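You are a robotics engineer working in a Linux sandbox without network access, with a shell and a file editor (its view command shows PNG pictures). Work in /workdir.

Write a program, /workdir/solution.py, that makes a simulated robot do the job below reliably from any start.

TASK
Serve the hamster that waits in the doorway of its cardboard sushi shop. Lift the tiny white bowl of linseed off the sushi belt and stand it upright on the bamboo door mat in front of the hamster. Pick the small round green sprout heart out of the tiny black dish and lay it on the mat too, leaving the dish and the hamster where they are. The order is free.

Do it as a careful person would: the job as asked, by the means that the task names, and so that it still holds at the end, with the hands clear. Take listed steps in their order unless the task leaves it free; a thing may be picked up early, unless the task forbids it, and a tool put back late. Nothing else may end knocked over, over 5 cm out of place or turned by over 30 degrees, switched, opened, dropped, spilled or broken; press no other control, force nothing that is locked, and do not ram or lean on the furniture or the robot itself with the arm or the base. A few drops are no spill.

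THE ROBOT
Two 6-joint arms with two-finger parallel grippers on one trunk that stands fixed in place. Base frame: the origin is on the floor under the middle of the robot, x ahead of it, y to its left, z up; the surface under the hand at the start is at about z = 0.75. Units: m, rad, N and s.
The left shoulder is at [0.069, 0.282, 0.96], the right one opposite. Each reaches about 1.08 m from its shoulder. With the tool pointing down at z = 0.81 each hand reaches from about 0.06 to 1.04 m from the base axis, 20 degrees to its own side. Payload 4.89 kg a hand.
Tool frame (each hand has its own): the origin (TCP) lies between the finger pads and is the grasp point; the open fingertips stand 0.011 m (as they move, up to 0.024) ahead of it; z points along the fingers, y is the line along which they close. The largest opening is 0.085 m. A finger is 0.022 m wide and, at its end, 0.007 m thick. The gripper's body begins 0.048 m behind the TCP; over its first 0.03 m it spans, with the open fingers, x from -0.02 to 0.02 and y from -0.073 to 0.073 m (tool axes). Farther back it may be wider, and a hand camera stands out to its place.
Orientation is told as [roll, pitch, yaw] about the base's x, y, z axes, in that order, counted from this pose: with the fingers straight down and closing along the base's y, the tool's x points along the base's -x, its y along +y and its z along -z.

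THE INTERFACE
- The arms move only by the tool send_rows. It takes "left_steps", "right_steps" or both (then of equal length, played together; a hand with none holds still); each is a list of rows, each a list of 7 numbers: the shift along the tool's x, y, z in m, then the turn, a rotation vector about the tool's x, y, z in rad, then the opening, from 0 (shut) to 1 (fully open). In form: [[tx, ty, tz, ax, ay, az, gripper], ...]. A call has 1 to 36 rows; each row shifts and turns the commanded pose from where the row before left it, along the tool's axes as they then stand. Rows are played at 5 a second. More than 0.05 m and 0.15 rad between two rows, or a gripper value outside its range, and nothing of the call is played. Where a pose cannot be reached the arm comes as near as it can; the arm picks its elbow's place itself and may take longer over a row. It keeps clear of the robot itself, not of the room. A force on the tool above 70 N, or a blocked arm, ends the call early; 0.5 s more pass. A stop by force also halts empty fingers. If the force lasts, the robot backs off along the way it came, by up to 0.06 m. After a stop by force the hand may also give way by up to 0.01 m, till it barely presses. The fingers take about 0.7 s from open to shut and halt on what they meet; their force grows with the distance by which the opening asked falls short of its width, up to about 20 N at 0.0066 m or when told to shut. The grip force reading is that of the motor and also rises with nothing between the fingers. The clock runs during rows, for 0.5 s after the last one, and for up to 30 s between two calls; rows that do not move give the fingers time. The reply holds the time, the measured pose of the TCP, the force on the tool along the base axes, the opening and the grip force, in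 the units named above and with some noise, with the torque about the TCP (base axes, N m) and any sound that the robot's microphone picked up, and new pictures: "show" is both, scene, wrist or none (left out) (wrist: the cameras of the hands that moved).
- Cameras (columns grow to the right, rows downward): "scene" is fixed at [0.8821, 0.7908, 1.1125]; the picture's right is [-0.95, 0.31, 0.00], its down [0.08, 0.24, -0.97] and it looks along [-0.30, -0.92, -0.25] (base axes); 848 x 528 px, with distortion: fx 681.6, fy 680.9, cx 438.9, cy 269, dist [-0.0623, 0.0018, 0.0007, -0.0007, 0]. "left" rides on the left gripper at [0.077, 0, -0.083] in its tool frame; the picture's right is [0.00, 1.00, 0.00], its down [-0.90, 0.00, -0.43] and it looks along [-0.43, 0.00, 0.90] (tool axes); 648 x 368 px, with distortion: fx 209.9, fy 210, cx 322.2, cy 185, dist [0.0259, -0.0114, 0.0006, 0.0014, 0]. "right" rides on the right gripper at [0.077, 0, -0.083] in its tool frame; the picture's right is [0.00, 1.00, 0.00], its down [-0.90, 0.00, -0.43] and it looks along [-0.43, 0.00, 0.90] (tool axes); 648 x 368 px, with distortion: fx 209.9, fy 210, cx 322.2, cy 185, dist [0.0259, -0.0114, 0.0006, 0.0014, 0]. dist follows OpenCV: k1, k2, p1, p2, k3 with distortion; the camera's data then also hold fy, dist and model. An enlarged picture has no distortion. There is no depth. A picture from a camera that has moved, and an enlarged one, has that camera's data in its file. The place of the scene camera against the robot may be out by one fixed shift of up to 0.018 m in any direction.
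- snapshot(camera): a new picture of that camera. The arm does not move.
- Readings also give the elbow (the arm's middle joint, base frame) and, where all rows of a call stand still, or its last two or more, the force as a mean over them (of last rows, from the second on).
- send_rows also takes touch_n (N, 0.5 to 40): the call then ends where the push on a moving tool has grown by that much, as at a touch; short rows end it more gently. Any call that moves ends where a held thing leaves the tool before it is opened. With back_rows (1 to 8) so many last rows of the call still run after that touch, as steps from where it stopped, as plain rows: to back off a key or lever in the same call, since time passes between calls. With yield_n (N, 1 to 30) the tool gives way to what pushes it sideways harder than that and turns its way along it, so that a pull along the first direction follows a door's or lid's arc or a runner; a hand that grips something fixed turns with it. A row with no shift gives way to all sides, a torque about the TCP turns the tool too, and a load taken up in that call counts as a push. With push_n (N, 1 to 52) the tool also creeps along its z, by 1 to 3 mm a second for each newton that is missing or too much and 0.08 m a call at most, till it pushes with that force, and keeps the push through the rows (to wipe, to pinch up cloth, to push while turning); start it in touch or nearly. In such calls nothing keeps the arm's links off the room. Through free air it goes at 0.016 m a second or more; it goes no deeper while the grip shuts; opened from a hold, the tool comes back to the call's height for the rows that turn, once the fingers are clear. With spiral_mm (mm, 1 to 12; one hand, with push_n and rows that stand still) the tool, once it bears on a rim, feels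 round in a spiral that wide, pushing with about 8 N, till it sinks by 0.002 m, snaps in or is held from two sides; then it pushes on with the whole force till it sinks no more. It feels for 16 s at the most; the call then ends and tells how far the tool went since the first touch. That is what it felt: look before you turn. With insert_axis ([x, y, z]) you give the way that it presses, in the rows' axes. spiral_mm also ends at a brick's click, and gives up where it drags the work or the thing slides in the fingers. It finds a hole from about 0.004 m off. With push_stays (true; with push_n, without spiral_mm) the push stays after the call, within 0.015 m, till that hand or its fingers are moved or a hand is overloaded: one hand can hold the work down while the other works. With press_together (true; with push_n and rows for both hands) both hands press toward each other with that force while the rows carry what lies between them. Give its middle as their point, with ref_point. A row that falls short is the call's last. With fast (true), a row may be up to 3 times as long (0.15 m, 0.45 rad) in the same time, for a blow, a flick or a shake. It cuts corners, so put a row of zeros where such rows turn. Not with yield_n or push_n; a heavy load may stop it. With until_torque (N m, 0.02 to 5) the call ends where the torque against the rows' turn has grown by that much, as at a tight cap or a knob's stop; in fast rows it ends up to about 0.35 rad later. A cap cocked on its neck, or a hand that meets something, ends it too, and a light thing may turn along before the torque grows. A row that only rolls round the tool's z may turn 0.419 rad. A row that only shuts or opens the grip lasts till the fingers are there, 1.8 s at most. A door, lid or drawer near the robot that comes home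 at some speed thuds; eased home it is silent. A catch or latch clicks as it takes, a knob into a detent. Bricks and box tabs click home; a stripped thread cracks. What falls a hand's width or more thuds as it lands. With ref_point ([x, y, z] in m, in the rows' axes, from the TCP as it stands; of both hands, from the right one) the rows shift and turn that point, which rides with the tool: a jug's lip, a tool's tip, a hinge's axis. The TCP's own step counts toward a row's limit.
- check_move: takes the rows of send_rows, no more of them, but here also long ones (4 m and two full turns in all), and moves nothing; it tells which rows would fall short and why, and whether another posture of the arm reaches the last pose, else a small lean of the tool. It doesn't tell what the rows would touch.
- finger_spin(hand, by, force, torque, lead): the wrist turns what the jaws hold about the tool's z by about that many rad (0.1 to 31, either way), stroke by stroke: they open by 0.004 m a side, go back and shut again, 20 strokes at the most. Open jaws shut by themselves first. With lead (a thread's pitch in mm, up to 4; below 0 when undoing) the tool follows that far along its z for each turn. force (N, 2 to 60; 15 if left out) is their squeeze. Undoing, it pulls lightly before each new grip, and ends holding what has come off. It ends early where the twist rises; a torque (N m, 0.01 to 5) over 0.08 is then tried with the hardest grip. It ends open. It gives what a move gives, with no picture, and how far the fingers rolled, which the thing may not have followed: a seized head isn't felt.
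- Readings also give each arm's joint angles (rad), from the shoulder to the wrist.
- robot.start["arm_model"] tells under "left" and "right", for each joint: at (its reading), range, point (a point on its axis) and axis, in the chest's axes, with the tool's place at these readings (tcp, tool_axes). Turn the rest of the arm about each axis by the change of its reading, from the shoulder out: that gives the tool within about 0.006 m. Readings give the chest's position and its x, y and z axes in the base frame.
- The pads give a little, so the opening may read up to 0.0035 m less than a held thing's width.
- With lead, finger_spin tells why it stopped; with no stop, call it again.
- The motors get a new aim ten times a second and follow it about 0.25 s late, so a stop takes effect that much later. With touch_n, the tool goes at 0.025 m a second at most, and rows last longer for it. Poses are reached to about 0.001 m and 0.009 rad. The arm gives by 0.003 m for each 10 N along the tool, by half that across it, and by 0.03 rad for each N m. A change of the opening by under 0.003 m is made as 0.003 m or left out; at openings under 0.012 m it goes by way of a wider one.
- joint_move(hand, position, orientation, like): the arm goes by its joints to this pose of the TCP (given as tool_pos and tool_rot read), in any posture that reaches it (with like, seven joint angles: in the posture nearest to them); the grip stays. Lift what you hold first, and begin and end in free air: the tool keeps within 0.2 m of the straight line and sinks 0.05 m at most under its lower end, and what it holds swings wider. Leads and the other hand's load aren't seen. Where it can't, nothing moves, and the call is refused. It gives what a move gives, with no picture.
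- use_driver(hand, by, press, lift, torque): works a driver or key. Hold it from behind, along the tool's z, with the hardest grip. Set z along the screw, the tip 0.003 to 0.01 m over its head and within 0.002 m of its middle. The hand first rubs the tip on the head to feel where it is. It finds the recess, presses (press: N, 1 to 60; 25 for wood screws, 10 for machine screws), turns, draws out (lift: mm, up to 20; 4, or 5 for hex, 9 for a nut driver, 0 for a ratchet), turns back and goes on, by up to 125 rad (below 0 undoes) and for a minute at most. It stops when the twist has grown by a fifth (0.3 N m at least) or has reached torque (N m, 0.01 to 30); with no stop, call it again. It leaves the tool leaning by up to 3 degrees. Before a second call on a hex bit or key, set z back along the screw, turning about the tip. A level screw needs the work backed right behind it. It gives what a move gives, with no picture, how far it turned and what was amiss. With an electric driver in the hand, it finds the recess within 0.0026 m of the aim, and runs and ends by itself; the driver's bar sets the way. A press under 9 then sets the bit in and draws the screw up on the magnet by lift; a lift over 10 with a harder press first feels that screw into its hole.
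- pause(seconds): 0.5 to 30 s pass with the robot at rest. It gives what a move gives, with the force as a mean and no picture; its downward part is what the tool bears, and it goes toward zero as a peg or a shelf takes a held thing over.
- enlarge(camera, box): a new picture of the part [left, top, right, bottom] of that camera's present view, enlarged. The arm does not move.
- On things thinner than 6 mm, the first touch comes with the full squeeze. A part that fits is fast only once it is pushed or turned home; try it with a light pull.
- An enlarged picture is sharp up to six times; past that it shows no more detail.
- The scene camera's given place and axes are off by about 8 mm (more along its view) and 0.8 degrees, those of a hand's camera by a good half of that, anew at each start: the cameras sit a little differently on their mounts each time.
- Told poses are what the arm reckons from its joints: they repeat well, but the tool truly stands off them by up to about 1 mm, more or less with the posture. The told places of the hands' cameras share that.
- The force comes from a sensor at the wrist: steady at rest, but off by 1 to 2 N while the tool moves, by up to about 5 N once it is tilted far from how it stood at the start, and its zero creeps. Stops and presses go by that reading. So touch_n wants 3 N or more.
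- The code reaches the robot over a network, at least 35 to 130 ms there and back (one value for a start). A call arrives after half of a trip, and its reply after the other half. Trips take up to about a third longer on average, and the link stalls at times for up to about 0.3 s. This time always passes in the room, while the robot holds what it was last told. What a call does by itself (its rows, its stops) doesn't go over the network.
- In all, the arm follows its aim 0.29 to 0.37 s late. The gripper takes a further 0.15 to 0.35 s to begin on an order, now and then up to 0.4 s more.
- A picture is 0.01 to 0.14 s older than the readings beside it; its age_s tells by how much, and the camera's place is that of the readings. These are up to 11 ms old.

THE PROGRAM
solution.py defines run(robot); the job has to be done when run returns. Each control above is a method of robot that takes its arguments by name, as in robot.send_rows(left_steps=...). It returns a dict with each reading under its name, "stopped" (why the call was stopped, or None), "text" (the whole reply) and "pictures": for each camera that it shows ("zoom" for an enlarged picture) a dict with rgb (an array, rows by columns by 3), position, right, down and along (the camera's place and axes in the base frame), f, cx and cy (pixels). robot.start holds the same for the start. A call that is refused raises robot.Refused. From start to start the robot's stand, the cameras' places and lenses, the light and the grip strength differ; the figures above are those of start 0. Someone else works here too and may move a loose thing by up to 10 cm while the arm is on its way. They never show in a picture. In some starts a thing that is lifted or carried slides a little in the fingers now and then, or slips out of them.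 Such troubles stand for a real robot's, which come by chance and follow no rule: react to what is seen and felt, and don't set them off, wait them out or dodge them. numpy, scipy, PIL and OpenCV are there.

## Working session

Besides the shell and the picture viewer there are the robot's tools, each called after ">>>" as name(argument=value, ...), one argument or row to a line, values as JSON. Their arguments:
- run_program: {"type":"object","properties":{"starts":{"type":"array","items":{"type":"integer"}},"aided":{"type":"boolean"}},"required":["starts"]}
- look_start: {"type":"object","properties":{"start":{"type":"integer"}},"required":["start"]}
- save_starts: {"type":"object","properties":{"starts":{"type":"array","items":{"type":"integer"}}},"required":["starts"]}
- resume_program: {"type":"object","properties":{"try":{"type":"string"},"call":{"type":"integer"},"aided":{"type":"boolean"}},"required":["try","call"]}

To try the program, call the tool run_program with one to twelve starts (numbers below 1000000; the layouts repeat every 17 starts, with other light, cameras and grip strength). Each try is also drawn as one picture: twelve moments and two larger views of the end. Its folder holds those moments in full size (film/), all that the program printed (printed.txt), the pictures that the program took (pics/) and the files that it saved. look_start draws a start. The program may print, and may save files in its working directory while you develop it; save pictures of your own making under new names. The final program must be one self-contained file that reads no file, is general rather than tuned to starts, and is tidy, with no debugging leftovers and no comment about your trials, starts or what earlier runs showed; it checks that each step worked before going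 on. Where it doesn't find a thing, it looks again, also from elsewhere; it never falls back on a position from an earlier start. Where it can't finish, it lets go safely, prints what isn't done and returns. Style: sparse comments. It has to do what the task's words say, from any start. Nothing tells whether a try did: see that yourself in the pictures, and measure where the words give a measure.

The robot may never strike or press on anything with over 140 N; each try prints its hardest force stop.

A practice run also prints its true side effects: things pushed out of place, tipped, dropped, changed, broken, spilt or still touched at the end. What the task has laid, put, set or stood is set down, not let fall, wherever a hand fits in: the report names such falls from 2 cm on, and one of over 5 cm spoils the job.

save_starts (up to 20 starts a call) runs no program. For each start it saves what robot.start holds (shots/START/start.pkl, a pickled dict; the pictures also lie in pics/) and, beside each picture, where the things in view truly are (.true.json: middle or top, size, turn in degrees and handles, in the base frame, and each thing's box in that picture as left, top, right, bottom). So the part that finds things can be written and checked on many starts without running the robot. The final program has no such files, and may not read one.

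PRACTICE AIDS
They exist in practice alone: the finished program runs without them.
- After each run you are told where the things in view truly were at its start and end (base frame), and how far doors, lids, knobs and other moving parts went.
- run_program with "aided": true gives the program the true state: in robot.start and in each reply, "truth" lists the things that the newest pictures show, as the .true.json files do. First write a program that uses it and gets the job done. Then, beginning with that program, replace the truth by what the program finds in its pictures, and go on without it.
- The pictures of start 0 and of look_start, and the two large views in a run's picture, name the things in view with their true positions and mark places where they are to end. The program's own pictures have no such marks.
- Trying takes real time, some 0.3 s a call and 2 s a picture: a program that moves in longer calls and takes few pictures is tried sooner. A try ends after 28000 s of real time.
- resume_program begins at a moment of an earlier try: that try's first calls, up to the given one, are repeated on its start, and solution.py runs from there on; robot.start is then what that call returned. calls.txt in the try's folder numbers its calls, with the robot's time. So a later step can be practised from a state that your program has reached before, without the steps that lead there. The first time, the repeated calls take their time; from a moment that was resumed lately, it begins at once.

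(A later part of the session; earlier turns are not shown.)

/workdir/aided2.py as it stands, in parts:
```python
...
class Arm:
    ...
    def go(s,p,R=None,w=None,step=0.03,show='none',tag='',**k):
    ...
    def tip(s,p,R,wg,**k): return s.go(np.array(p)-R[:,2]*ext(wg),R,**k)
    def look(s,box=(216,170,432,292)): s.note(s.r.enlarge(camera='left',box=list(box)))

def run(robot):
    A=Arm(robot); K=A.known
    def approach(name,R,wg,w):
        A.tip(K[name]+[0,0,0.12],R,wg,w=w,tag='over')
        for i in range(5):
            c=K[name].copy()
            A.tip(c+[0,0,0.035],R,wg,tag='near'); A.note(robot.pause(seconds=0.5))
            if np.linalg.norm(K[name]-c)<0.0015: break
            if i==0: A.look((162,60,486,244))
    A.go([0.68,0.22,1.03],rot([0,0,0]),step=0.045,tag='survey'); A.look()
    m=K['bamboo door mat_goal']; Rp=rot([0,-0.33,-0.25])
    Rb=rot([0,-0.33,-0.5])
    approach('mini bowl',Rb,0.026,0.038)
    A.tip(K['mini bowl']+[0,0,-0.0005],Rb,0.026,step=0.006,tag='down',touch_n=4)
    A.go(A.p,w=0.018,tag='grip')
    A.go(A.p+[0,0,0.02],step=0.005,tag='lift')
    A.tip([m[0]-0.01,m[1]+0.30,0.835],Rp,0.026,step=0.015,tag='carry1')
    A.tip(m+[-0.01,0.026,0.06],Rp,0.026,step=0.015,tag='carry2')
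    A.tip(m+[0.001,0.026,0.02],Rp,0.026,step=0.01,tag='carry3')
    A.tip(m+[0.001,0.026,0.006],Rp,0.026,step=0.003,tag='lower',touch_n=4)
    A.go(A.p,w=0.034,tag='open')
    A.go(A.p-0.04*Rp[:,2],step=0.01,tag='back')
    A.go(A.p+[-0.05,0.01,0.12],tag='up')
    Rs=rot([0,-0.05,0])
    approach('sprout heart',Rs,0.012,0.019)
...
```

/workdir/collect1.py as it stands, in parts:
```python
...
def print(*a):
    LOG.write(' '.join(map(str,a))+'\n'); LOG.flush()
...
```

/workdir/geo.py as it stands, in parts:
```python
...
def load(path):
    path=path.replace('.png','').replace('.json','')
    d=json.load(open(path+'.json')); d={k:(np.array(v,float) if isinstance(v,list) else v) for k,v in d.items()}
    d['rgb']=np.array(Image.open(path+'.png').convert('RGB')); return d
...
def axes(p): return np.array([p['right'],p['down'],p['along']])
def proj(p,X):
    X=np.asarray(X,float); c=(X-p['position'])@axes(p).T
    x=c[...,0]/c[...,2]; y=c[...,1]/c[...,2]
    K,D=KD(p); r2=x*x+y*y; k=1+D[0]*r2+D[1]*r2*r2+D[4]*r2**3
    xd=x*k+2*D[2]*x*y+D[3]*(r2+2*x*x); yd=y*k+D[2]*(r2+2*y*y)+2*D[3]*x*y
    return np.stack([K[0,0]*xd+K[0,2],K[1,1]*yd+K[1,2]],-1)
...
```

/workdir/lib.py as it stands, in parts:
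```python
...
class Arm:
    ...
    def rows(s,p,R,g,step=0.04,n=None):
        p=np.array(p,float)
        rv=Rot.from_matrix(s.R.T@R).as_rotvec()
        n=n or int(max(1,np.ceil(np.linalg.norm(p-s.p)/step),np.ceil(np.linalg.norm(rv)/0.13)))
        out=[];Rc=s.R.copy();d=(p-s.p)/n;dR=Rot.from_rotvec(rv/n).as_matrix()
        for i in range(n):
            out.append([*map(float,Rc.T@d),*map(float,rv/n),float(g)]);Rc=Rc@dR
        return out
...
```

>>> run_program(
  starts=[0,1,2,6,9,11],
  aided=true,
)

```text
start 0: the program ran to its end; ended at 43 s after 41 calls; force stops 0; side effects: none; picture: runs/007_start0/film.png
truly, at the start (base frame, m): mini bowl middle [0.739, 0.288, 0.813], turned -90.0 degrees; bamboo door mat top [0.92, -0.016, 0.758], turned -90.0 degrees; sprout heart middle [0.808, 0.009, 0.809], turned -90.0 degrees; direction lever middle [0.604, -0.24, 0.814], turned to -24.0 degrees (shut -24.0, open 24.0); speed dial middle [0.612, -0.187, 0.802], turned to 0.0 degrees (shut -120.0, open 120.0); belt switch middle [0.612, -0.132, 0.798], turned to -11.0 degrees (shut -11.0, open 11.0); lantern switch middle [0.612, -0.28, 0.798], turned to -11.0 degrees (shut -11.0, open 11.0); lap reset button middle [0.664, -0.266, 0.814], slid to -0.0 (shut 0.0, open 0.002); carrot cube middle [0.584, 0.397, 0.765], turned -93.0 degrees; dusting brush middle [0.78, -0.198, 0.831], turned -91.0 degrees; carrot cube middle [0.612, 0.39, 0.765], turned -109.0 degrees; mini sushi roll middle [0.582, 0.432, 0.765], turned -69.0 degrees; mini sushi roll middle [0.612, 0.419, 0.765], turned -114.0 degrees; water dish middle [0.6, -0.37, 0.765], turned -90.0 degrees; broccoli floret middle [0.637, 0.395, 0.766], turned -98.0 degrees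; dried chicken shred middle [0.697, 0.216, 0.809], turned -42.0 degrees
truly, at the end (base frame, m): mini bowl middle [0.739, 0.288, 0.813], turned -90.0 degrees; bamboo door mat top [0.92, -0.016, 0.758], turned -90.0 degrees; sprout heart middle [0.808, 0.009, 0.809], turned -90.0 degrees; white mini plate middle [0.8, 0.252, 0.808], turned -90.0 degrees; mini teapot ornament middle [0.744, 0.206, 0.818], turned -112.0 degrees; dried chicken shred middle [0.697, 0.216, 0.809], turned -42.0 degrees; chequered mini plate middle [0.697, 0.216, 0.808], turned -70.0 degrees; mini cask ornament middle [0.745, 0.176, 0.815], turned -102.0 degrees; mini bonsai ornament middle [0.748, 0.147, 0.818], turned -96.0 degrees; white mini plate middle [0.698, 0.135, 0.808], turned -90.0 degrees; mini pagoda ornament middle [0.744, 0.119, 0.82], turned -95.0 degrees; cardboard mini stool middle [0.636, 0.204, 0.77], turned -88.0 degrees; white mini saucer middle [0.656, 0.175, 0.757], turned -90.0 degrees; broccoli floret middle [0.637, 0.395, 0.766], turned -98.0 degrees; mini gourd ornament middle [0.745, 0.09, 0.819], turned -90.0 degrees; carrot cube middle [0.612, 0.39, 0.765], turned -109.0 degrees
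truly, parts that move: direction lever turns from -24 (shut) to 24 (open) degrees: -24 at the start, -24 to -24 on the way, -24 at the end; speed dial turns from -120 (shut) to 120 (open) degrees: 0 at the start, 0 to 0 on the way, 0 at the end; belt switch turns from -11 (shut) to 11 (open) degrees: -11 at the start, -11 to -11 on the way, -11 at the end; lantern switch turns from -11 (shut) to 11 (open) degrees: -11 at the start, -11 to -11 on the way, -11 at the end; lap reset button slides from 0 (shut) to 2 (open) mm: -0 at the start, -0 to -0 on the way, -0 at the end; bamboo blind turns from 0 (shut) to 185 (open) degrees: -0 at the start, -0 to -0 on the way, -0 at the end

start 1: the program ran to its end; ended at 44 s after 41 calls; force stops 0; side effects: none; picture: runs/007_start1/film.png
truly, at the start (base frame, m): mini bowl middle [0.739, 0.338, 0.813], turned -90.0 degrees; bamboo door mat top [0.92, 0.034, 0.758], turned -90.0 degrees; sprout heart middle [0.808, 0.059, 0.809], turned -90.0 degrees; direction lever middle [0.604, -0.19, 0.814], turned to -24.0 degrees (shut -24.0, open 24.0); speed dial middle [0.612, -0.137, 0.802], turned to 0.0 degrees (shut -120.0, open 120.0); belt switch middle [0.612, -0.082, 0.798], turned to -11.0 degrees (shut -11.0, open 11.0); lap reset button middle [0.664, -0.216, 0.814], slid to -0.0 (shut 0.0, open 0.002); lantern switch middle [0.612, -0.23, 0.798], turned to -11.0 degrees (shut -11.0, open 11.0); carrot cube middle [0.584, 0.447, 0.765], turned -93.0 degrees; carrot cube middle [0.612, 0.44, 0.765], turned -109.0 degrees; mini sushi roll middle [0.583, 0.482, 0.765], turned -69.0 degrees; mini sushi roll middle [0.612, 0.469, 0.765], turned -114.0 degrees; broccoli floret middle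 [0.637, 0.445, 0.766], turned -98.0 degrees; egg mini sushi middle [0.583, 0.514, 0.765], turned -105.0 degrees; egg mini sushi middle [0.613, 0.501, 0.765], turned -96.0 degrees; dried chicken shred middle [0.697, 0.266, 0.809], turned -42.0 degrees
truly, at the end (base frame, m): mini bowl middle [0.739, 0.338, 0.813], turned -90.0 degrees; bamboo door mat top [0.92, 0.034, 0.758], turned -90.0 degrees; sprout heart middle [0.808, 0.059, 0.809], turned -90.0 degrees; white mini plate middle [0.8, 0.302, 0.808], turned -90.0 degrees; mini teapot ornament middle [0.744, 0.256, 0.818], turned -112.0 degrees; dried chicken shred middle [0.697, 0.266, 0.809], turned -42.0 degrees; chequered mini plate middle [0.697, 0.266, 0.808], turned -70.0 degrees; mini cask ornament middle [0.745, 0.226, 0.815], turned -102.0 degrees; mini bonsai ornament middle [0.748, 0.197, 0.818], turned -96.0 degrees; white mini plate middle [0.698, 0.185, 0.808], turned -90.0 degrees; mini pagoda ornament middle [0.744, 0.169, 0.82], turned -95.0 degrees; cardboard mini stool middle [0.636, 0.254, 0.77], turned -88.0 degrees; white mini saucer middle [0.656, 0.225, 0.757], turned -90.0 degrees; broccoli floret middle [0.637, 0.445, 0.766], turned -98.0 degrees; mini gourd ornament middle [0.745, 0.14, 0.819], turned -90.0 degrees; carrot cube middle [0.612, 0.44, 0.765], turned -109.0 degrees
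truly, parts that move: direction lever turns from -24 (shut) to 24 (open) degrees: -24 at the start, -24 to -24 on the way, -24 at the end; speed dial turns from -120 (shut) to 120 (open) degrees: 0 at the start, 0 to 0 on the way, 0 at the end; belt switch turns from -11 (shut) to 11 (open) degrees: -11 at the start, -11 to -11 on the way, -11 at the end; lap reset button slides from 0 (shut) to 2 (open) mm: -0 at the start, -0 to -0 on the way, -0 at the end; lantern switch turns from -11 (shut) to 11 (open) degrees: -11 at the start, -11 to -11 on the way, -11 at the end; bamboo blind turns from 0 (shut) to 185 (open) degrees: -0 at the start, -0 to -0 on the way, -0 at the end

start 2: the program ran to its end; ended at 44 s after 41 calls; force stops 0; side effects: none; picture: runs/007_start2/film.png
truly, at the start (base frame, m): mini bowl middle [0.789, 0.338, 0.813], turned -90.0 degrees; bamboo door mat top [0.97, 0.034, 0.758], turned -90.0 degrees; sprout heart middle [0.858, 0.059, 0.809], turned -90.0 degrees; lap reset button middle [0.714, -0.216, 0.814], slid to -0.0 (shut 0.0, open 0.002); direction lever middle [0.654, -0.19, 0.814], turned to -24.0 degrees (shut -24.0, open 24.0); lantern switch middle [0.662, -0.23, 0.798], turned to -11.0 degrees (shut -11.0, open 11.0); speed dial middle [0.662, -0.137, 0.802], turned to 0.0 degrees (shut -120.0, open 120.0); belt switch middle [0.662, -0.082, 0.798], turned to -11.0 degrees (shut -11.0, open 11.0); dusting brush middle [0.83, -0.148, 0.831], turned -91.0 degrees; lid middle [0.78, -0.46, 0.96], turned -90.0 degrees; water dish middle [0.65, -0.32, 0.765], turned -90.0 degrees; brush pot middle [0.83, -0.13, 0.793], turned -90.0 degrees; belt switch box cord middle [0.82, -0.292, 0.76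]; belt switch box plug middle [0.897, -0.355, 0.835], turned -90.0 degrees; water bottle middle [0.78, -0.46, 0.856], turned -90.0 degrees; sponge middle [0.65, -0.43, 0.766]
truly, at the end (base frame, m): mini bowl middle [0.789, 0.338, 0.813], turned -90.0 degrees; bamboo door mat top [0.97, 0.034, 0.758], turned -90.0 degrees; sprout heart middle [0.858, 0.059, 0.809], turned -90.0 degrees; white mini plate middle [0.85, 0.302, 0.808], turned -90.0 degrees; mini teapot ornament middle [0.794, 0.256, 0.818], turned -112.0 degrees; chequered mini plate middle [0.747, 0.266, 0.808], turned -70.0 degrees; mini cask ornament middle [0.795, 0.226, 0.815], turned -102.0 degrees; mini bonsai ornament middle [0.798, 0.197, 0.818], turned -96.0 degrees; white mini plate middle [0.748, 0.185, 0.808], turned -90.0 degrees; mini pagoda ornament middle [0.794, 0.169, 0.82], turned -95.0 degrees; cardboard mini stool middle [0.686, 0.254, 0.77], turned -88.0 degrees; white mini saucer middle [0.706, 0.225, 0.757], turned -90.0 degrees; mini gourd ornament middle [0.795, 0.14, 0.819], turned -90.0 degrees; broccoli floret middle [0.687, 0.445, 0.766], turned -98.0 degrees; carrot cube middle [0.662, 0.44, 0.765], turned -109.0 degrees; cardboard mini crate middle [0.704, 0.18, 0.763], turned -54.0 degrees
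truly, parts that move: lap reset button slides from 0 (shut) to 2 (open) mm: -0 at the start, -0 to -0 on the way, -0 at the end; direction lever turns from -24 (shut) to 24 (open) degrees: -24 at the start, -24 to -24 on the way, -24 at the end; lantern switch turns from -11 (shut) to 11 (open) degrees: -11 at the start, -11 to -11 on the way, -11 at the end; speed dial turns from -120 (shut) to 120 (open) degrees: 0 at the start, 0 to 0 on the way, 0 at the end; belt switch turns from -11 (shut) to 11 (open) degrees: -11 at the start, -11 to -11 on the way, -11 at the end; bamboo blind turns from 0 (shut) to 185 (open) degrees: -0 at the start, -0 to -0 on the way, -0 at the end

start 6: the program ran to its end; ended at 42 s after 41 calls; force stops 0; side effects: none; picture: runs/007_start6/film.png
truly, at the start (base frame, m): mini bowl middle [0.739, 0.288, 0.813], turned -90.0 degrees; bamboo door mat top [0.92, -0.016, 0.758], turned -90.0 degrees; sprout heart middle [0.808, 0.009, 0.809], turned -90.0 degrees; carrot cube middle [0.584, 0.397, 0.765], turned -93.0 degrees; carrot cube middle [0.612, 0.39, 0.765], turned -109.0 degrees; mini sushi roll middle [0.612, 0.419, 0.765], turned -114.0 degrees; broccoli floret middle [0.637, 0.395, 0.766], turned -98.0 degrees; mini sushi roll middle [0.582, 0.432, 0.765], turned -69.0 degrees; egg mini sushi middle [0.613, 0.451, 0.765], turned -96.0 degrees; cucumber slice middle [0.638, 0.43, 0.762], turned -111.0 degrees; food tray middle [0.612, 0.442, 0.761], turned -90.0 degrees; egg mini sushi middle [0.583, 0.464, 0.765], turned -105.0 degrees; broccoli floret middle [0.642, 0.46, 0.766], turned -89.0 degrees; carrot mini sushi middle [0.611, 0.483, 0.765], turned -101.0 degrees; carrot mini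 sushi middle [0.585, 0.496, 0.765], turned -56.0 degrees; dried chicken shred middle [0.697, 0.216, 0.809], turned -42.0 degrees
truly, at the end (base frame, m): mini bowl middle [0.739, 0.288, 0.813], turned -90.0 degrees; bamboo door mat top [0.92, -0.016, 0.758], turned -90.0 degrees; sprout heart middle [0.808, 0.009, 0.809], turned -90.0 degrees; white mini plate middle [0.8, 0.252, 0.808], turned -90.0 degrees; mini teapot ornament middle [0.744, 0.206, 0.818], turned -112.0 degrees; dried chicken shred middle [0.697, 0.216, 0.809], turned -42.0 degrees; chequered mini plate middle [0.697, 0.216, 0.808], turned -70.0 degrees; mini cask ornament middle [0.745, 0.176, 0.815], turned -102.0 degrees; mini bonsai ornament middle [0.748, 0.147, 0.818], turned -96.0 degrees; white mini plate middle [0.698, 0.135, 0.808], turned -90.0 degrees; mini pagoda ornament middle [0.744, 0.119, 0.82], turned -95.0 degrees; cardboard mini stool middle [0.636, 0.204, 0.77], turned -88.0 degrees; white mini saucer middle [0.656, 0.175, 0.757], turned -90.0 degrees; broccoli floret middle [0.637, 0.395, 0.766], turned -98.0 degrees; mini gourd ornament middle [0.745, 0.09, 0.819], turned -90.0 degrees; carrot cube middle [0.612, 0.39, 0.765], turned -109.0 degrees
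truly, parts that move: bamboo blind turns from 0 (shut) to 185 (open) degrees: -0 at the start, -0 to -0 on the way, -0 at the end

start 9: the program ran to its end; ended at 38 s after 41 calls; force stops 0; side effects: none; picture: runs/007_start9/film.png
truly, at the start (base frame, m): mini bowl middle [0.739, 0.288, 0.813], turned -90.0 degrees; bamboo door mat top [0.92, -0.016, 0.758], turned -90.0 degrees; sprout heart middle [0.808, 0.009, 0.809], turned -90.0 degrees; carrot cube middle [0.584, 0.397, 0.765], turned -93.0 degrees; direction lever middle [0.604, -0.24, 0.814], turned to -24.0 degrees (shut -24.0, open 24.0); speed dial middle [0.612, -0.187, 0.802], turned to 0.0 degrees (shut -120.0, open 120.0); belt switch middle [0.612, -0.132, 0.798], turned to -11.0 degrees (shut -11.0, open 11.0); carrot cube middle [0.612, 0.39, 0.765], turned -109.0 degrees; mini sushi roll middle [0.582, 0.432, 0.765], turned -69.0 degrees; mini sushi roll middle [0.612, 0.419, 0.765], turned -114.0 degrees; lap reset button middle [0.664, -0.266, 0.814], slid to -0.0 (shut 0.0, open 0.002); broccoli floret middle [0.637, 0.395, 0.766], turned -98.0 degrees; egg mini sushi middle [0.583, 0.464, 0.765], turned -105.0 degrees; egg mini sushi middle [0.613, 0.451, 0.765], turned -96.0 degrees; dried chicken shred middle [0.697, 0.216, 0.809], turned -42.0 degrees; chequered mini plate middle [0.697, 0.216, 0.808], turned -70.0 degrees
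truly, at the end (base frame, m): mini bowl middle [0.739, 0.288, 0.813], turned -90.0 degrees; bamboo door mat top [0.92, -0.016, 0.758], turned -90.0 degrees; sprout heart middle [0.808, 0.009, 0.809], turned -90.0 degrees; white mini plate middle [0.8, 0.252, 0.808], turned -90.0 degrees; mini teapot ornament middle [0.744, 0.206, 0.818], turned -112.0 degrees; dried chicken shred middle [0.697, 0.216, 0.809], turned -42.0 degrees; chequered mini plate middle [0.697, 0.216, 0.808], turned -70.0 degrees; mini cask ornament middle [0.745, 0.176, 0.815], turned -102.0 degrees; mini bonsai ornament middle [0.748, 0.147, 0.818], turned -96.0 degrees; cress sprig middle [0.806, 0.163, 0.807], turned -25.0 degrees; white mini plate middle [0.698, 0.135, 0.808], turned -90.0 degrees; mini pagoda ornament middle [0.744, 0.119, 0.82], turned -95.0 degrees; cardboard mini stool middle [0.636, 0.204, 0.77], turned -88.0 degrees; white mini saucer middle [0.656, 0.175, 0.757], turned -90.0 degrees; broccoli floret middle [0.637, 0.395, 0.766], turned -98.0 degrees; mini gourd ornament middle [0.745, 0.09, 0.819], turned -90.0 degrees
truly, parts that move: direction lever turns from -24 (shut) to 24 (open) degrees: -24 at the start, -24 to -24 on the way, -24 at the end; speed dial turns from -120 (shut) to 120 (open) degrees: 0 at the start, 0 to 0 on the way, 0 at the end; belt switch turns from -11 (shut) to 11 (open) degrees: -11 at the start, -11 to -11 on the way, -11 at the end; lap reset button slides from 0 (shut) to 2 (open) mm: -0 at the start, -0 to -0 on the way, -0 at the end; bamboo blind turns from 0 (shut) to 185 (open) degrees: -0 at the start, -0 to -0 on the way, -0 at the end

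start 11: the program ran to its end; ended at 42 s after 41 calls; force stops 0; side effects: none; picture: runs/007_start11/film.png
truly, at the start (base frame, m): mini bowl middle [0.789, 0.338, 0.813], turned -90.0 degrees; bamboo door mat top [0.97, 0.034, 0.758], turned -90.0 degrees; sprout heart middle [0.858, 0.059, 0.809], turned -90.0 degrees; direction lever middle [0.654, -0.19, 0.814], turned to -24.0 degrees (shut -24.0, open 24.0); lap reset button middle [0.714, -0.216, 0.814], slid to -0.0 (shut 0.0, open 0.002); speed dial middle [0.662, -0.137, 0.802], turned to 0.0 degrees (shut -120.0, open 120.0); lantern switch middle [0.662, -0.23, 0.798], turned to -11.0 degrees (shut -11.0, open 11.0); belt switch middle [0.662, -0.082, 0.798], turned to -11.0 degrees (shut -11.0, open 11.0); carrot cube middle [0.634, 0.447, 0.765], turned -93.0 degrees; mini sushi roll middle [0.633, 0.482, 0.765], turned -69.0 degrees; carrot cube middle [0.662, 0.44, 0.765], turned -109.0 degrees; mini sushi roll middle [0.662, 0.469, 0.765], turned -114.0 degrees; egg mini sushi middle [0.633, 0.514, 0.765], turned -105.0 degrees; broccoli floret middle [0.687, 0.445, 0.766], turned -98.0 degrees; egg mini sushi middle [0.663, 0.501, 0.765], turned -96.0 degrees; food tray middle [0.662, 0.492, 0.761], turned -90.0 degrees
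truly, at the end (base frame, m): mini bowl middle [0.789, 0.338, 0.813], turned -90.0 degrees; bamboo door mat top [0.97, 0.034, 0.758], turned -90.0 degrees; sprout heart middle [0.858, 0.059, 0.809], turned -90.0 degrees; white mini plate middle [0.85, 0.302, 0.808], turned -90.0 degrees; mini teapot ornament middle [0.794, 0.256, 0.818], turned -112.0 degrees; dried chicken shred middle [0.747, 0.266, 0.809], turned -42.0 degrees; chequered mini plate middle [0.747, 0.266, 0.808], turned -70.0 degrees; mini cask ornament middle [0.795, 0.226, 0.815], turned -102.0 degrees; mini bonsai ornament middle [0.798, 0.197, 0.818], turned -96.0 degrees; white mini plate middle [0.748, 0.185, 0.808], turned -90.0 degrees; mini pagoda ornament middle [0.794, 0.169, 0.82], turned -95.0 degrees; cardboard mini stool middle [0.686, 0.254, 0.77], turned -88.0 degrees; white mini saucer middle [0.706, 0.225, 0.757], turned -90.0 degrees; mini gourd ornament middle [0.795, 0.14, 0.819], turned -90.0 degrees; broccoli floret middle [0.687, 0.445, 0.766], turned -98.0 degrees; carrot cube middle [0.662, 0.44, 0.765], turned -109.0 degrees
truly, parts that move: direction lever turns from -24 (shut) to 24 (open) degrees: -24 at the start, -24 to -24 on the way, -24 at the end; lap reset button slides from 0 (shut) to 2 (open) mm: -0 at the start, -0 to -0 on the way, -0 at the end; speed dial turns from -120 (shut) to 120 (open) degrees: 0 at the start, 0 to 0 on the way, 0 at the end; lantern switch turns from -11 (shut) to 11 (open) degrees: -11 at the start, -11 to -11 on the way, -11 at the end; belt switch turns from -11 (shut) to 11 (open) degrees: -11 at the start, -11 to -11 on the way, -11 at the end; bamboo blind turns from 0 (shut) to 185 (open) degrees: -0 at the start, -0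 to -0 on the way, -0 at the end
```

```bash
cd /workdir
cut -c1-90 runs/007_start2/log.txt; python -c "
import pickle,numpy as np
from PIL import Image,ImageDraw
v=pickle.load(open('runs/007_start11/views.pkl','rb'))
ks=['over','c0','c1','c2','c3','c4','c5','c6','f85','f20','m0','b1']
W=Image.new('RGB',(500*3,288*4))
for i,k in enumerate(ks):
    im=Image.fromarray(v[k]['rgb']).resize((500,286),Image.LANCZOS); ImageDraw.Draw(im).text((4,4),k,fill=(0,255,255)); W.paste(im,(500*(i%3),288*(i//3)))
W.save('view/a.png')"
```

```text
survey err [-0.6 -1.  -0.6]  F [0.1, 0.6, -0.4] w 0.0851 0.1 t 5.5 []
c0[0.842 0.198 0.984] err [-0.3 -0.3  0.2]  F [-0.5, 0.4, -0.3] w 0.0851 0.0 t 9.2 []
c1[0.775 0.18  0.986] err [-0.4  0.3  0. ]  F [-0.5, -0.3, -0.8] w 0.0851 0.1 t 12.3 []
c2[0.868 0.246 0.976] err [-13.4  -9.8   0.6]  F [0.3, 0.4, 0.8] w 0.0851 0.1 t 16.0 []
c3[0.841 0.302 0.976] err [-10.8  -8.6  -1. ]  F [-0.5, 0.7, -0.5] w 0.0851 0.0 t 19.8 []
c4[0.775 0.216 0.986] err [-15.   -5.6  -6.5]  F [-0.4, 0.9, -1.4] w 0.0851 0.1 t 23.0 []
c5[0.856 0.136 0.984] err [-19.   -7.8  -0.1]  F [-0.4, 0.9, -0.8] w 0.0851 0.0 t 26.6 []
c6[0.875 0.111 0.978] err [-19.4  -9.1   0.9]  F [-0.9, 0.2, -0.5] w 0.02 0.0 t 29.8 []
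m0[0.937 0.047 0.983] err [-23.4 -11.6   3.4]  F [-1.4, 0.4, -0.5] w 0.02 0.1 t 32.6 []
s0[0.901 0.059 0.893] err [-16.4 -10.4   1.1]  F [-0.4, 0.2, -0.3] w 0.02 0.1 t 35.9 []
 err [-21.4 -10.7   1.2]  F [-0.7, 0.8, -0.7] w 0.02 0.0 t 38.3 []
b0[0.814 0.338 0.985] err [-9.5 -7.2 -2.1]  F [-0.2, -0.5, -0.4] w 0.02 0.0 t 40.4 []
b1[0.796 0.334 0.915] err [-4.5 -6.8 -3.1]  F [-0.5, -0.7, -0.2] w 0.02 0.0 t 43.2 []
```

View /workdir/view/a.png

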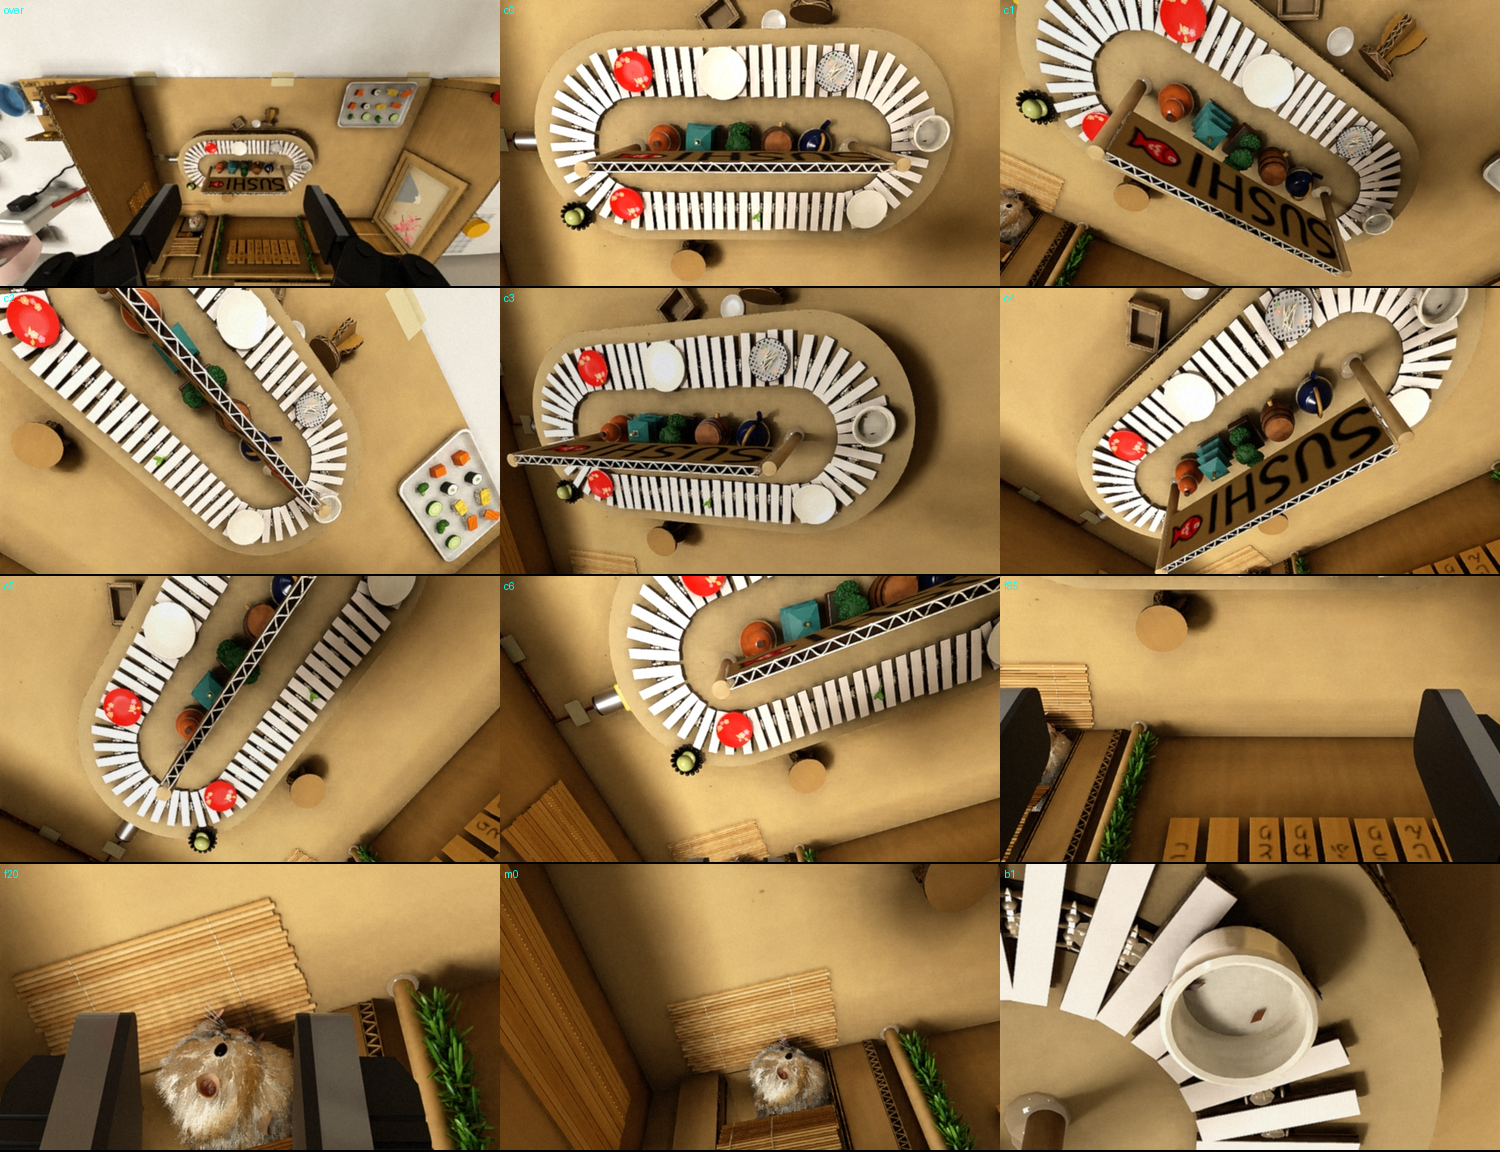

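```bash
cd /workdir; cat > cal1.py <<'EOF'
import pickle,numpy as np,cv2,time,itertools
from geo import *
from scipy.optimize import least_squares
from scipy.spatial.transform import Rotation as Rot
np.set_printoptions(precision=2,suppress=True,linewidth=160)
R0=np.diag([-1.,1,-1])
def rot(rpy): return Rot.from_euler('xyz',rpy).as_matrix()@R0
def frame(p):
    A=axes(p).T; u,s,vt=np.linalg.svd(A); return u@vt,np.array(p['position'],float)
def fixed(p,d):
    A,c=frame(p); q=dict(p); B=A@Rot.from_rotvec(d[:3]).as_matrix()
    q['right'],q['down'],q['along']=B.T; q['position']=c+A@d[3:]; return q
def norm(p,uv): 
    return np.c_[(uv[:,0]-p['cx'])/p['f'],(uv[:,1]-p['cy'])/p['f'],np.ones(len(uv))]
def calibrate(P):
    sift=cv2.SIFT_create(1500,contrastThreshold=0.02,enable_precise_upscale=True)
    F=[]
    for p in P:
        k,de=sift.detectAndCompute(cv2.cvtColor(p['rgb'],cv2.COLOR_RGB2GRAY),None)
        n=norm(p,np.array([x.pt for x in k])); F.append((n/np.linalg.norm(n,axis=1,keepdims=True),de))
    I=[];J=[];a=[];b=[]
    for i,j in itertools.combinations(range(len(P)),2):
        for m,n in cv2.BFMatcher().knnMatch(F[i][1],F[j][1],k=2):
            if m.distance<0.75*n.distance: I.append(i);J.append(j);a.append(F[i][0][m.queryIdx]);b.append(F[j][0][m.trainIdx])
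    I,J,a,b=map(np.array,(I,J,a,b))
    A=np.array([frame(p)[0] for p in P]);C=np.array([frame(p)[1] for p in P])
    def geom(d):
        B=A@Rot.from_rotvec(d[:3]).as_matrix(); c=C+A@d[3:]
        u=np.einsum('nij,nj->ni',B[I],a);v=np.einsum('nij,nj->ni',B[J],b)
        n=np.cross(u,v);s=np.linalg.norm(n,axis=1);base=c[J]-c[I]
        t=np.sum(np.cross(base,v)*n,1)/s**2
        return np.sum(base*n,1)/s, c[I]+t[:,None]*u,s
    d=np.zeros(6)
    for gate in (0.012,0.003,0.001):
        e,X,s=geom(d); ok=(abs(e)<gate)&(X[:,2]>0.7)&(X[:,2]<0.95)&(s>0.1)
        r=least_squares(lambda d:np.r_[geom(d)[0][ok]/(gate/5),d[:3]/0.02,d[3:]/0.01],d,loss='soft_l1',x_scale=0.01); d=r.x
    e,X,s=geom(d)
    return d,ok.sum(),np.median(abs(e[ok])),X[ok]
if __name__=='__main__':
  out={}
  for s in (0,1,2,6,9,11):
    v=pickle.load(open(f'runs/007_start{s}/views.pkl','rb')); t=time.process_time()
    d,n,e,X=calibrate([v[f'c{i}'] for i in range(7)])
    h,be=np.histogram(X[:,2],np.arange(0.79,0.82,0.001)); z0=be[h.argmax()]+.0005
    print(s,d*1000,n,round(e*1000,3),'belt z',np.median(X[abs(X[:,2]-z0)<0.002,2]).round(4),round(time.process_time()-t,1))
    out[s]=d
  pickle.dump(out,open('cal.pkl','wb'))
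EOF
python cal1.py
python - <<'EOF'
import sys; sys.path.insert(0,'/workdir')
from cal1 import *
from PIL import Image
D=pickle.load(open('/workdir/cal.pkl','rb')); rows=[]
for s,d in D.items():
    v=pickle.load(open(f'/workdir/runs/007_start{s}/views.pkl','rb')); p=fixed(v['f20'],d)
    tp,tr,w=p['tool']; R=rot(tr)
    ys=np.arange(-0.022,0.022,0.00005); zs=np.arange(0.027,0.020,-0.00005)
    Y,Z=np.meshgrid(ys,zs); X=np.stack([np.full_like(Y,0.011),Y,Z],-1)@R.T+tp
    uv=proj(p,X).astype(np.float32); im=cv2.remap(p['rgb'],uv[...,0],uv[...,1],cv2.INTER_LINEAR)
    for y in (-0.017,-0.01,0.01,0.017): im[:,int(round((y+0.022)/0.00005))]=(0,255,255)
    im[int((0.027-0.024)/0.00005),::3]=(0,255,255)
    rows.append(im)
Image.fromarray(np.vstack(rows)).save('/workdir/view/a.png')
EOF
```

```text
0 [-5.06 -2.05 10.17  5.9  -1.66 -7.69] 788 0.18 belt z 0.806 0.8
1 [-3.23 -5.11  7.66 -2.53 -5.08  1.75] 1042 0.179 belt z 0.8066 1.2
2 [-0.53 -0.71  8.69  0.94 -0.06 -6.14] 923 0.191 belt z 0.8077 1.2
6 [  8.72  -4.34  10.89   1.46   0.67 -11.37] 1105 0.226 belt z 0.8064 1.1
9 [-4.32 -2.55  1.54 -1.6   5.54  4.96] 951 0.198 belt z 0.8063 0.9
11 [ 0.73  2.71 -1.81  3.95 -5.09  5.2 ] 862 0.171 belt z 0.8064 1.2
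```

View /workdir/view/a.png

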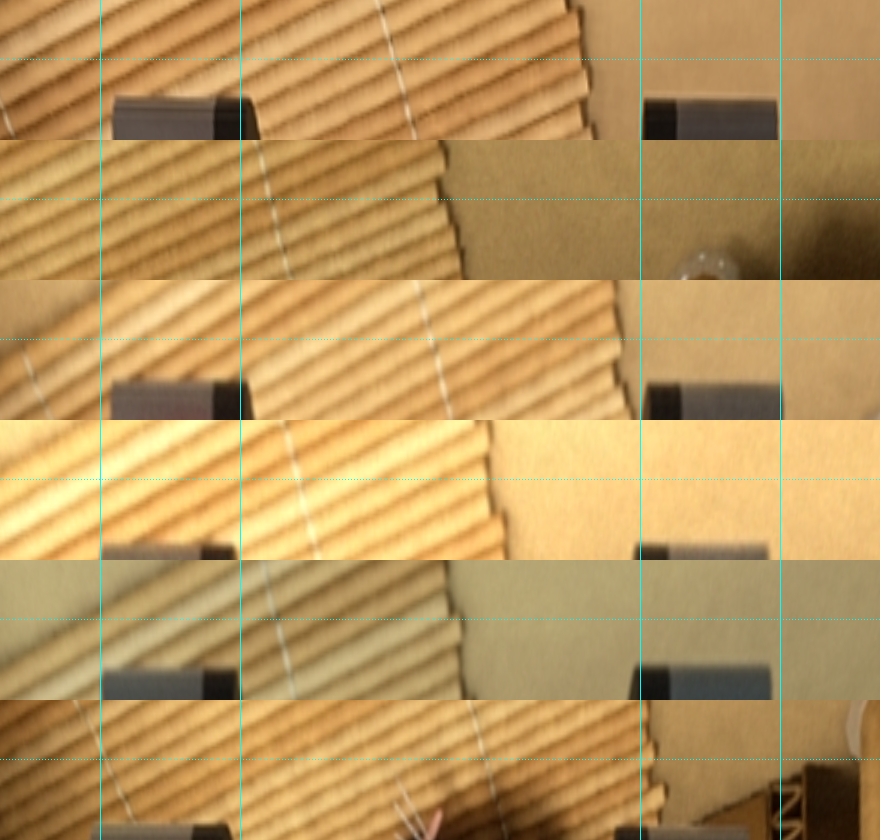

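```bash
cd /workdir; python - <<'EOF'
s=open('aided2.py').read()
s=s[:s.index('def run(robot)')]
s=s.replace(">0.0015",">0.0005")
s+='''
def run(robot):
    A=Arm(robot); K=A.known
    Rs=rot([0,-0.05,0])
    A.go([0.68,0.22,1.03],rot([0,0,0]),step=0.045,tag='survey')
    A.tip(K['sprout heart']+[0,0,0.12],Rs,0.012,w=0.019,tag='over')
    A.tip(K['sprout heart']+[0,0,0.015],Rs,0.012,tag='near'); A.look()
    for dz in (-1,0,1,2,3,-2,-3,-4):
        print('=== dz',dz)
        A.tip(K['sprout heart']+[0,0,0.015],Rs,0.012,w=0.019,tag='near')
        c=K['sprout heart'].copy(); c[2]=0.809
        A.tip(c+[0,0,dz/1000],Rs,0.012,step=0.003,tag='down')
        A.go(A.p,w=0.006,tag='grip')
        A.go(A.p+[0,0,0.01],step=0.005,tag='lift')
        A.go(A.p-[0,0,0.0097],step=0.003,tag='put')
        A.go(A.p,w=0.019,tag='open')
'''
open('solution.py','w').write(s)
EOF
```

```text
(no output)
```

>>> run_program(
  starts=[5,3],
  aided=true,
)

```text
start 5: the program ran to its end; ended at 74 s after 52 calls; force stops 0; side effects: dish black is still touched; picture: runs/008_start5/film.png
truly, at the start (base frame, m): mini bowl middle [0.789, 0.338, 0.813], turned -90.0 degrees; bamboo door mat top [0.97, 0.034, 0.758], turned -90.0 degrees; sprout heart middle [0.858, 0.059, 0.809], turned -90.0 degrees; direction lever middle [0.654, -0.19, 0.814], turned to -24.0 degrees (shut -24.0, open 24.0); speed dial middle [0.662, -0.137, 0.802], turned to 0.0 degrees (shut -120.0, open 120.0); carrot cube middle [0.634, 0.447, 0.765], turned -93.0 degrees; lantern switch middle [0.662, -0.23, 0.798], turned to -11.0 degrees (shut -11.0, open 11.0); lap reset button middle [0.714, -0.216, 0.814], slid to -0.0 (shut 0.0, open 0.002); carrot cube middle [0.662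, 0.44, 0.765], turned -109.0 degrees; mini sushi roll middle [0.633, 0.482, 0.765], turned -69.0 degrees; belt switch middle [0.662, -0.082, 0.798], turned to -11.0 degrees (shut -11.0, open 11.0); cardboard mini stool middle [0.686, 0.254, 0.77], turned -88.0 degrees; mini sushi roll middle [0.662, 0.469, 0.765], turned -114.0 degrees; broccoli floret middle [0.687, 0.445, 0.766], turned -98.0 degrees; egg mini sushi middle [0.633, 0.514, 0.765], turned -105.0 degrees; dried chicken shred middle [0.747, 0.266, 0.809], turned -42.0 degrees
truly, at the end (base frame, m): mini bowl middle [0.789, 0.338, 0.813], turned -90.0 degrees; bamboo door mat top [0.97, 0.034, 0.758], turned -90.0 degrees; sprout heart middle [0.86, 0.06, 0.809], turned -82.0 degrees; black mini dish middle [0.859, 0.063, 0.804], turned -89.0 degrees; red mini plate middle [0.846, 0.105, 0.808], turned -84.0 degrees; mini gourd ornament middle [0.795, 0.14, 0.819], turned -90.0 degrees; cardboard mini stool middle [0.912, 0.148, 0.773], turned -65.0 degrees; mini pagoda ornament middle [0.794, 0.169, 0.82], turned -95.0 degrees; red mini plate middle [0.747, 0.121, 0.808], turned -82.0 degrees; bamboo door mat middle [0.986, 0.034, 0.757], turned -90.0 degrees; bamboo blind middle [1.012, 0.039, 0.845], turned to -0.0 degrees (shut 0.0, open 185.0); mini bonsai ornament middle [0.798, 0.197, 0.818], turned -96.0 degrees; white mini plate middle [0.748, 0.185, 0.808], turned -90.0 degrees; hamster figure middle [1.034, 0.049, 0.779], turned -90.0 degrees; mini cask ornament middle [0.795, 0.226, 0.815], turned -102.0 degrees; brush pot middle [0.83, -0.13, 0.793], turned -90.0 degrees
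truly, parts that move: direction lever turns from -24 (shut) to 24 (open) degrees: -24 at the start, -24 to -24 on the way, -24 at the end; speed dial turns from -120 (shut) to 120 (open) degrees: 0 at the start, 0 to 0 on the way, 0 at the end; lantern switch turns from -11 (shut) to 11 (open) degrees: -11 at the start, -11 to -11 on the way, -11 at the end; lap reset button slides from 0 (shut) to 2 (open) mm: -0 at the start, -0 to -0 on the way, -0 at the end; belt switch turns from -11 (shut) to 11 (open) degrees: -11 at the start, -11 to -11 on the way, -11 at the end; bamboo blind turns from 0 (shut) to 185 (open) degrees: -0 at the start, -0 to -0 on the way, -0 at the end

start 3: the program ran to its end; ended at 77 s after 52 calls; force stops 0; side effects: dish black is still touched; picture: runs/008_start3/film.png
truly, at the start (base frame, m): mini bowl middle [0.739, 0.288, 0.813], turned -90.0 degrees; bamboo door mat top [0.92, -0.016, 0.758], turned -90.0 degrees; sprout heart middle [0.808, 0.009, 0.809], turned -90.0 degrees; direction lever middle [0.604, -0.24, 0.814], turned to -24.0 degrees (shut -24.0, open 24.0); speed dial middle [0.612, -0.187, 0.802], turned to 0.0 degrees (shut -120.0, open 120.0); lap reset button middle [0.664, -0.266, 0.814], slid to -0.0 (shut 0.0, open 0.002); lantern switch middle [0.612, -0.28, 0.798], turned to -11.0 degrees (shut -11.0, open 11.0); dried chicken shred middle [0.697, 0.216, 0.809], turned -42.0 degrees; chequered mini plate middle [0.697, 0.216, 0.808], turned -70.0 degrees; belt switch middle [0.612, -0.132, 0.798], turned to -11.0 degrees (shut -11.0, open 11.0); mini teapot ornament middle [0.744, 0.206, 0.818], turned -112.0 degrees; white mini plate middle [0.8, 0.252, 0.808],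 turned -90.0 degrees; mini cask ornament middle [0.745, 0.176, 0.815], turned -102.0 degrees; broccoli floret middle [0.637, 0.395, 0.766], turned -98.0 degrees; dusting brush middle [0.78, -0.198, 0.831], turned -91.0 degrees; mini bonsai ornament middle [0.748, 0.147, 0.818], turned -96.0 degrees
truly, at the end (base frame, m): mini bowl middle [0.739, 0.288, 0.813], turned -90.0 degrees; bamboo door mat top [0.92, -0.016, 0.758], turned -90.0 degrees; sprout heart middle [0.811, 0.013, 0.81], turned -90.0 degrees; black mini dish middle [0.811, 0.015, 0.805], turned -94.0 degrees; red mini plate middle [0.796, 0.055, 0.808], turned -84.0 degrees; mini gourd ornament middle [0.745, 0.09, 0.819], turned -90.0 degrees; cardboard mini stool middle [0.862, 0.098, 0.773], turned -65.0 degrees; mini pagoda ornament middle [0.744, 0.119, 0.82], turned -95.0 degrees; red mini plate middle [0.697, 0.071, 0.808], turned -82.0 degrees; bamboo door mat middle [0.935, -0.016, 0.757], turned -90.0 degrees; mini bonsai ornament middle [0.748, 0.147, 0.818], turned -96.0 degrees; cress sprig middle [0.806, 0.163, 0.807], turned -25.0 degrees; bamboo blind middle [0.962, -0.011, 0.845], turned to -0.0 degrees (shut 0.0, open 185.0); white mini plate middle [0.698, 0.135, 0.808], turned -90.0 degrees; mini cask ornament middle [0.745, 0.176, 0.815], turned -102.0 degrees; hamster figure middle [0.984, -0.001, 0.779], turned -90.0 degrees
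truly, parts that move: direction lever turns from -24 (shut) to 24 (open) degrees: -24 at the start, -24 to -24 on the way, -24 at the end; speed dial turns from -120 (shut) to 120 (open) degrees: 0 at the start, 0 to 0 on the way, 0 at the end; lap reset button slides from 0 (shut) to 2 (open) mm: -0 at the start, -0 to -0 on the way, -0 at the end; lantern switch turns from -11 (shut) to 11 (open) degrees: -11 at the start, -11 to -11 on the way, -11 at the end; belt switch turns from -11 (shut) to 11 (open) degrees: -11 at the start, -11 to -11 on the way, -11 at the end; bamboo blind turns from 0 (shut) to 185 (open) degrees: -0 at the start, -0 to -0 on the way, -0 at the end
```

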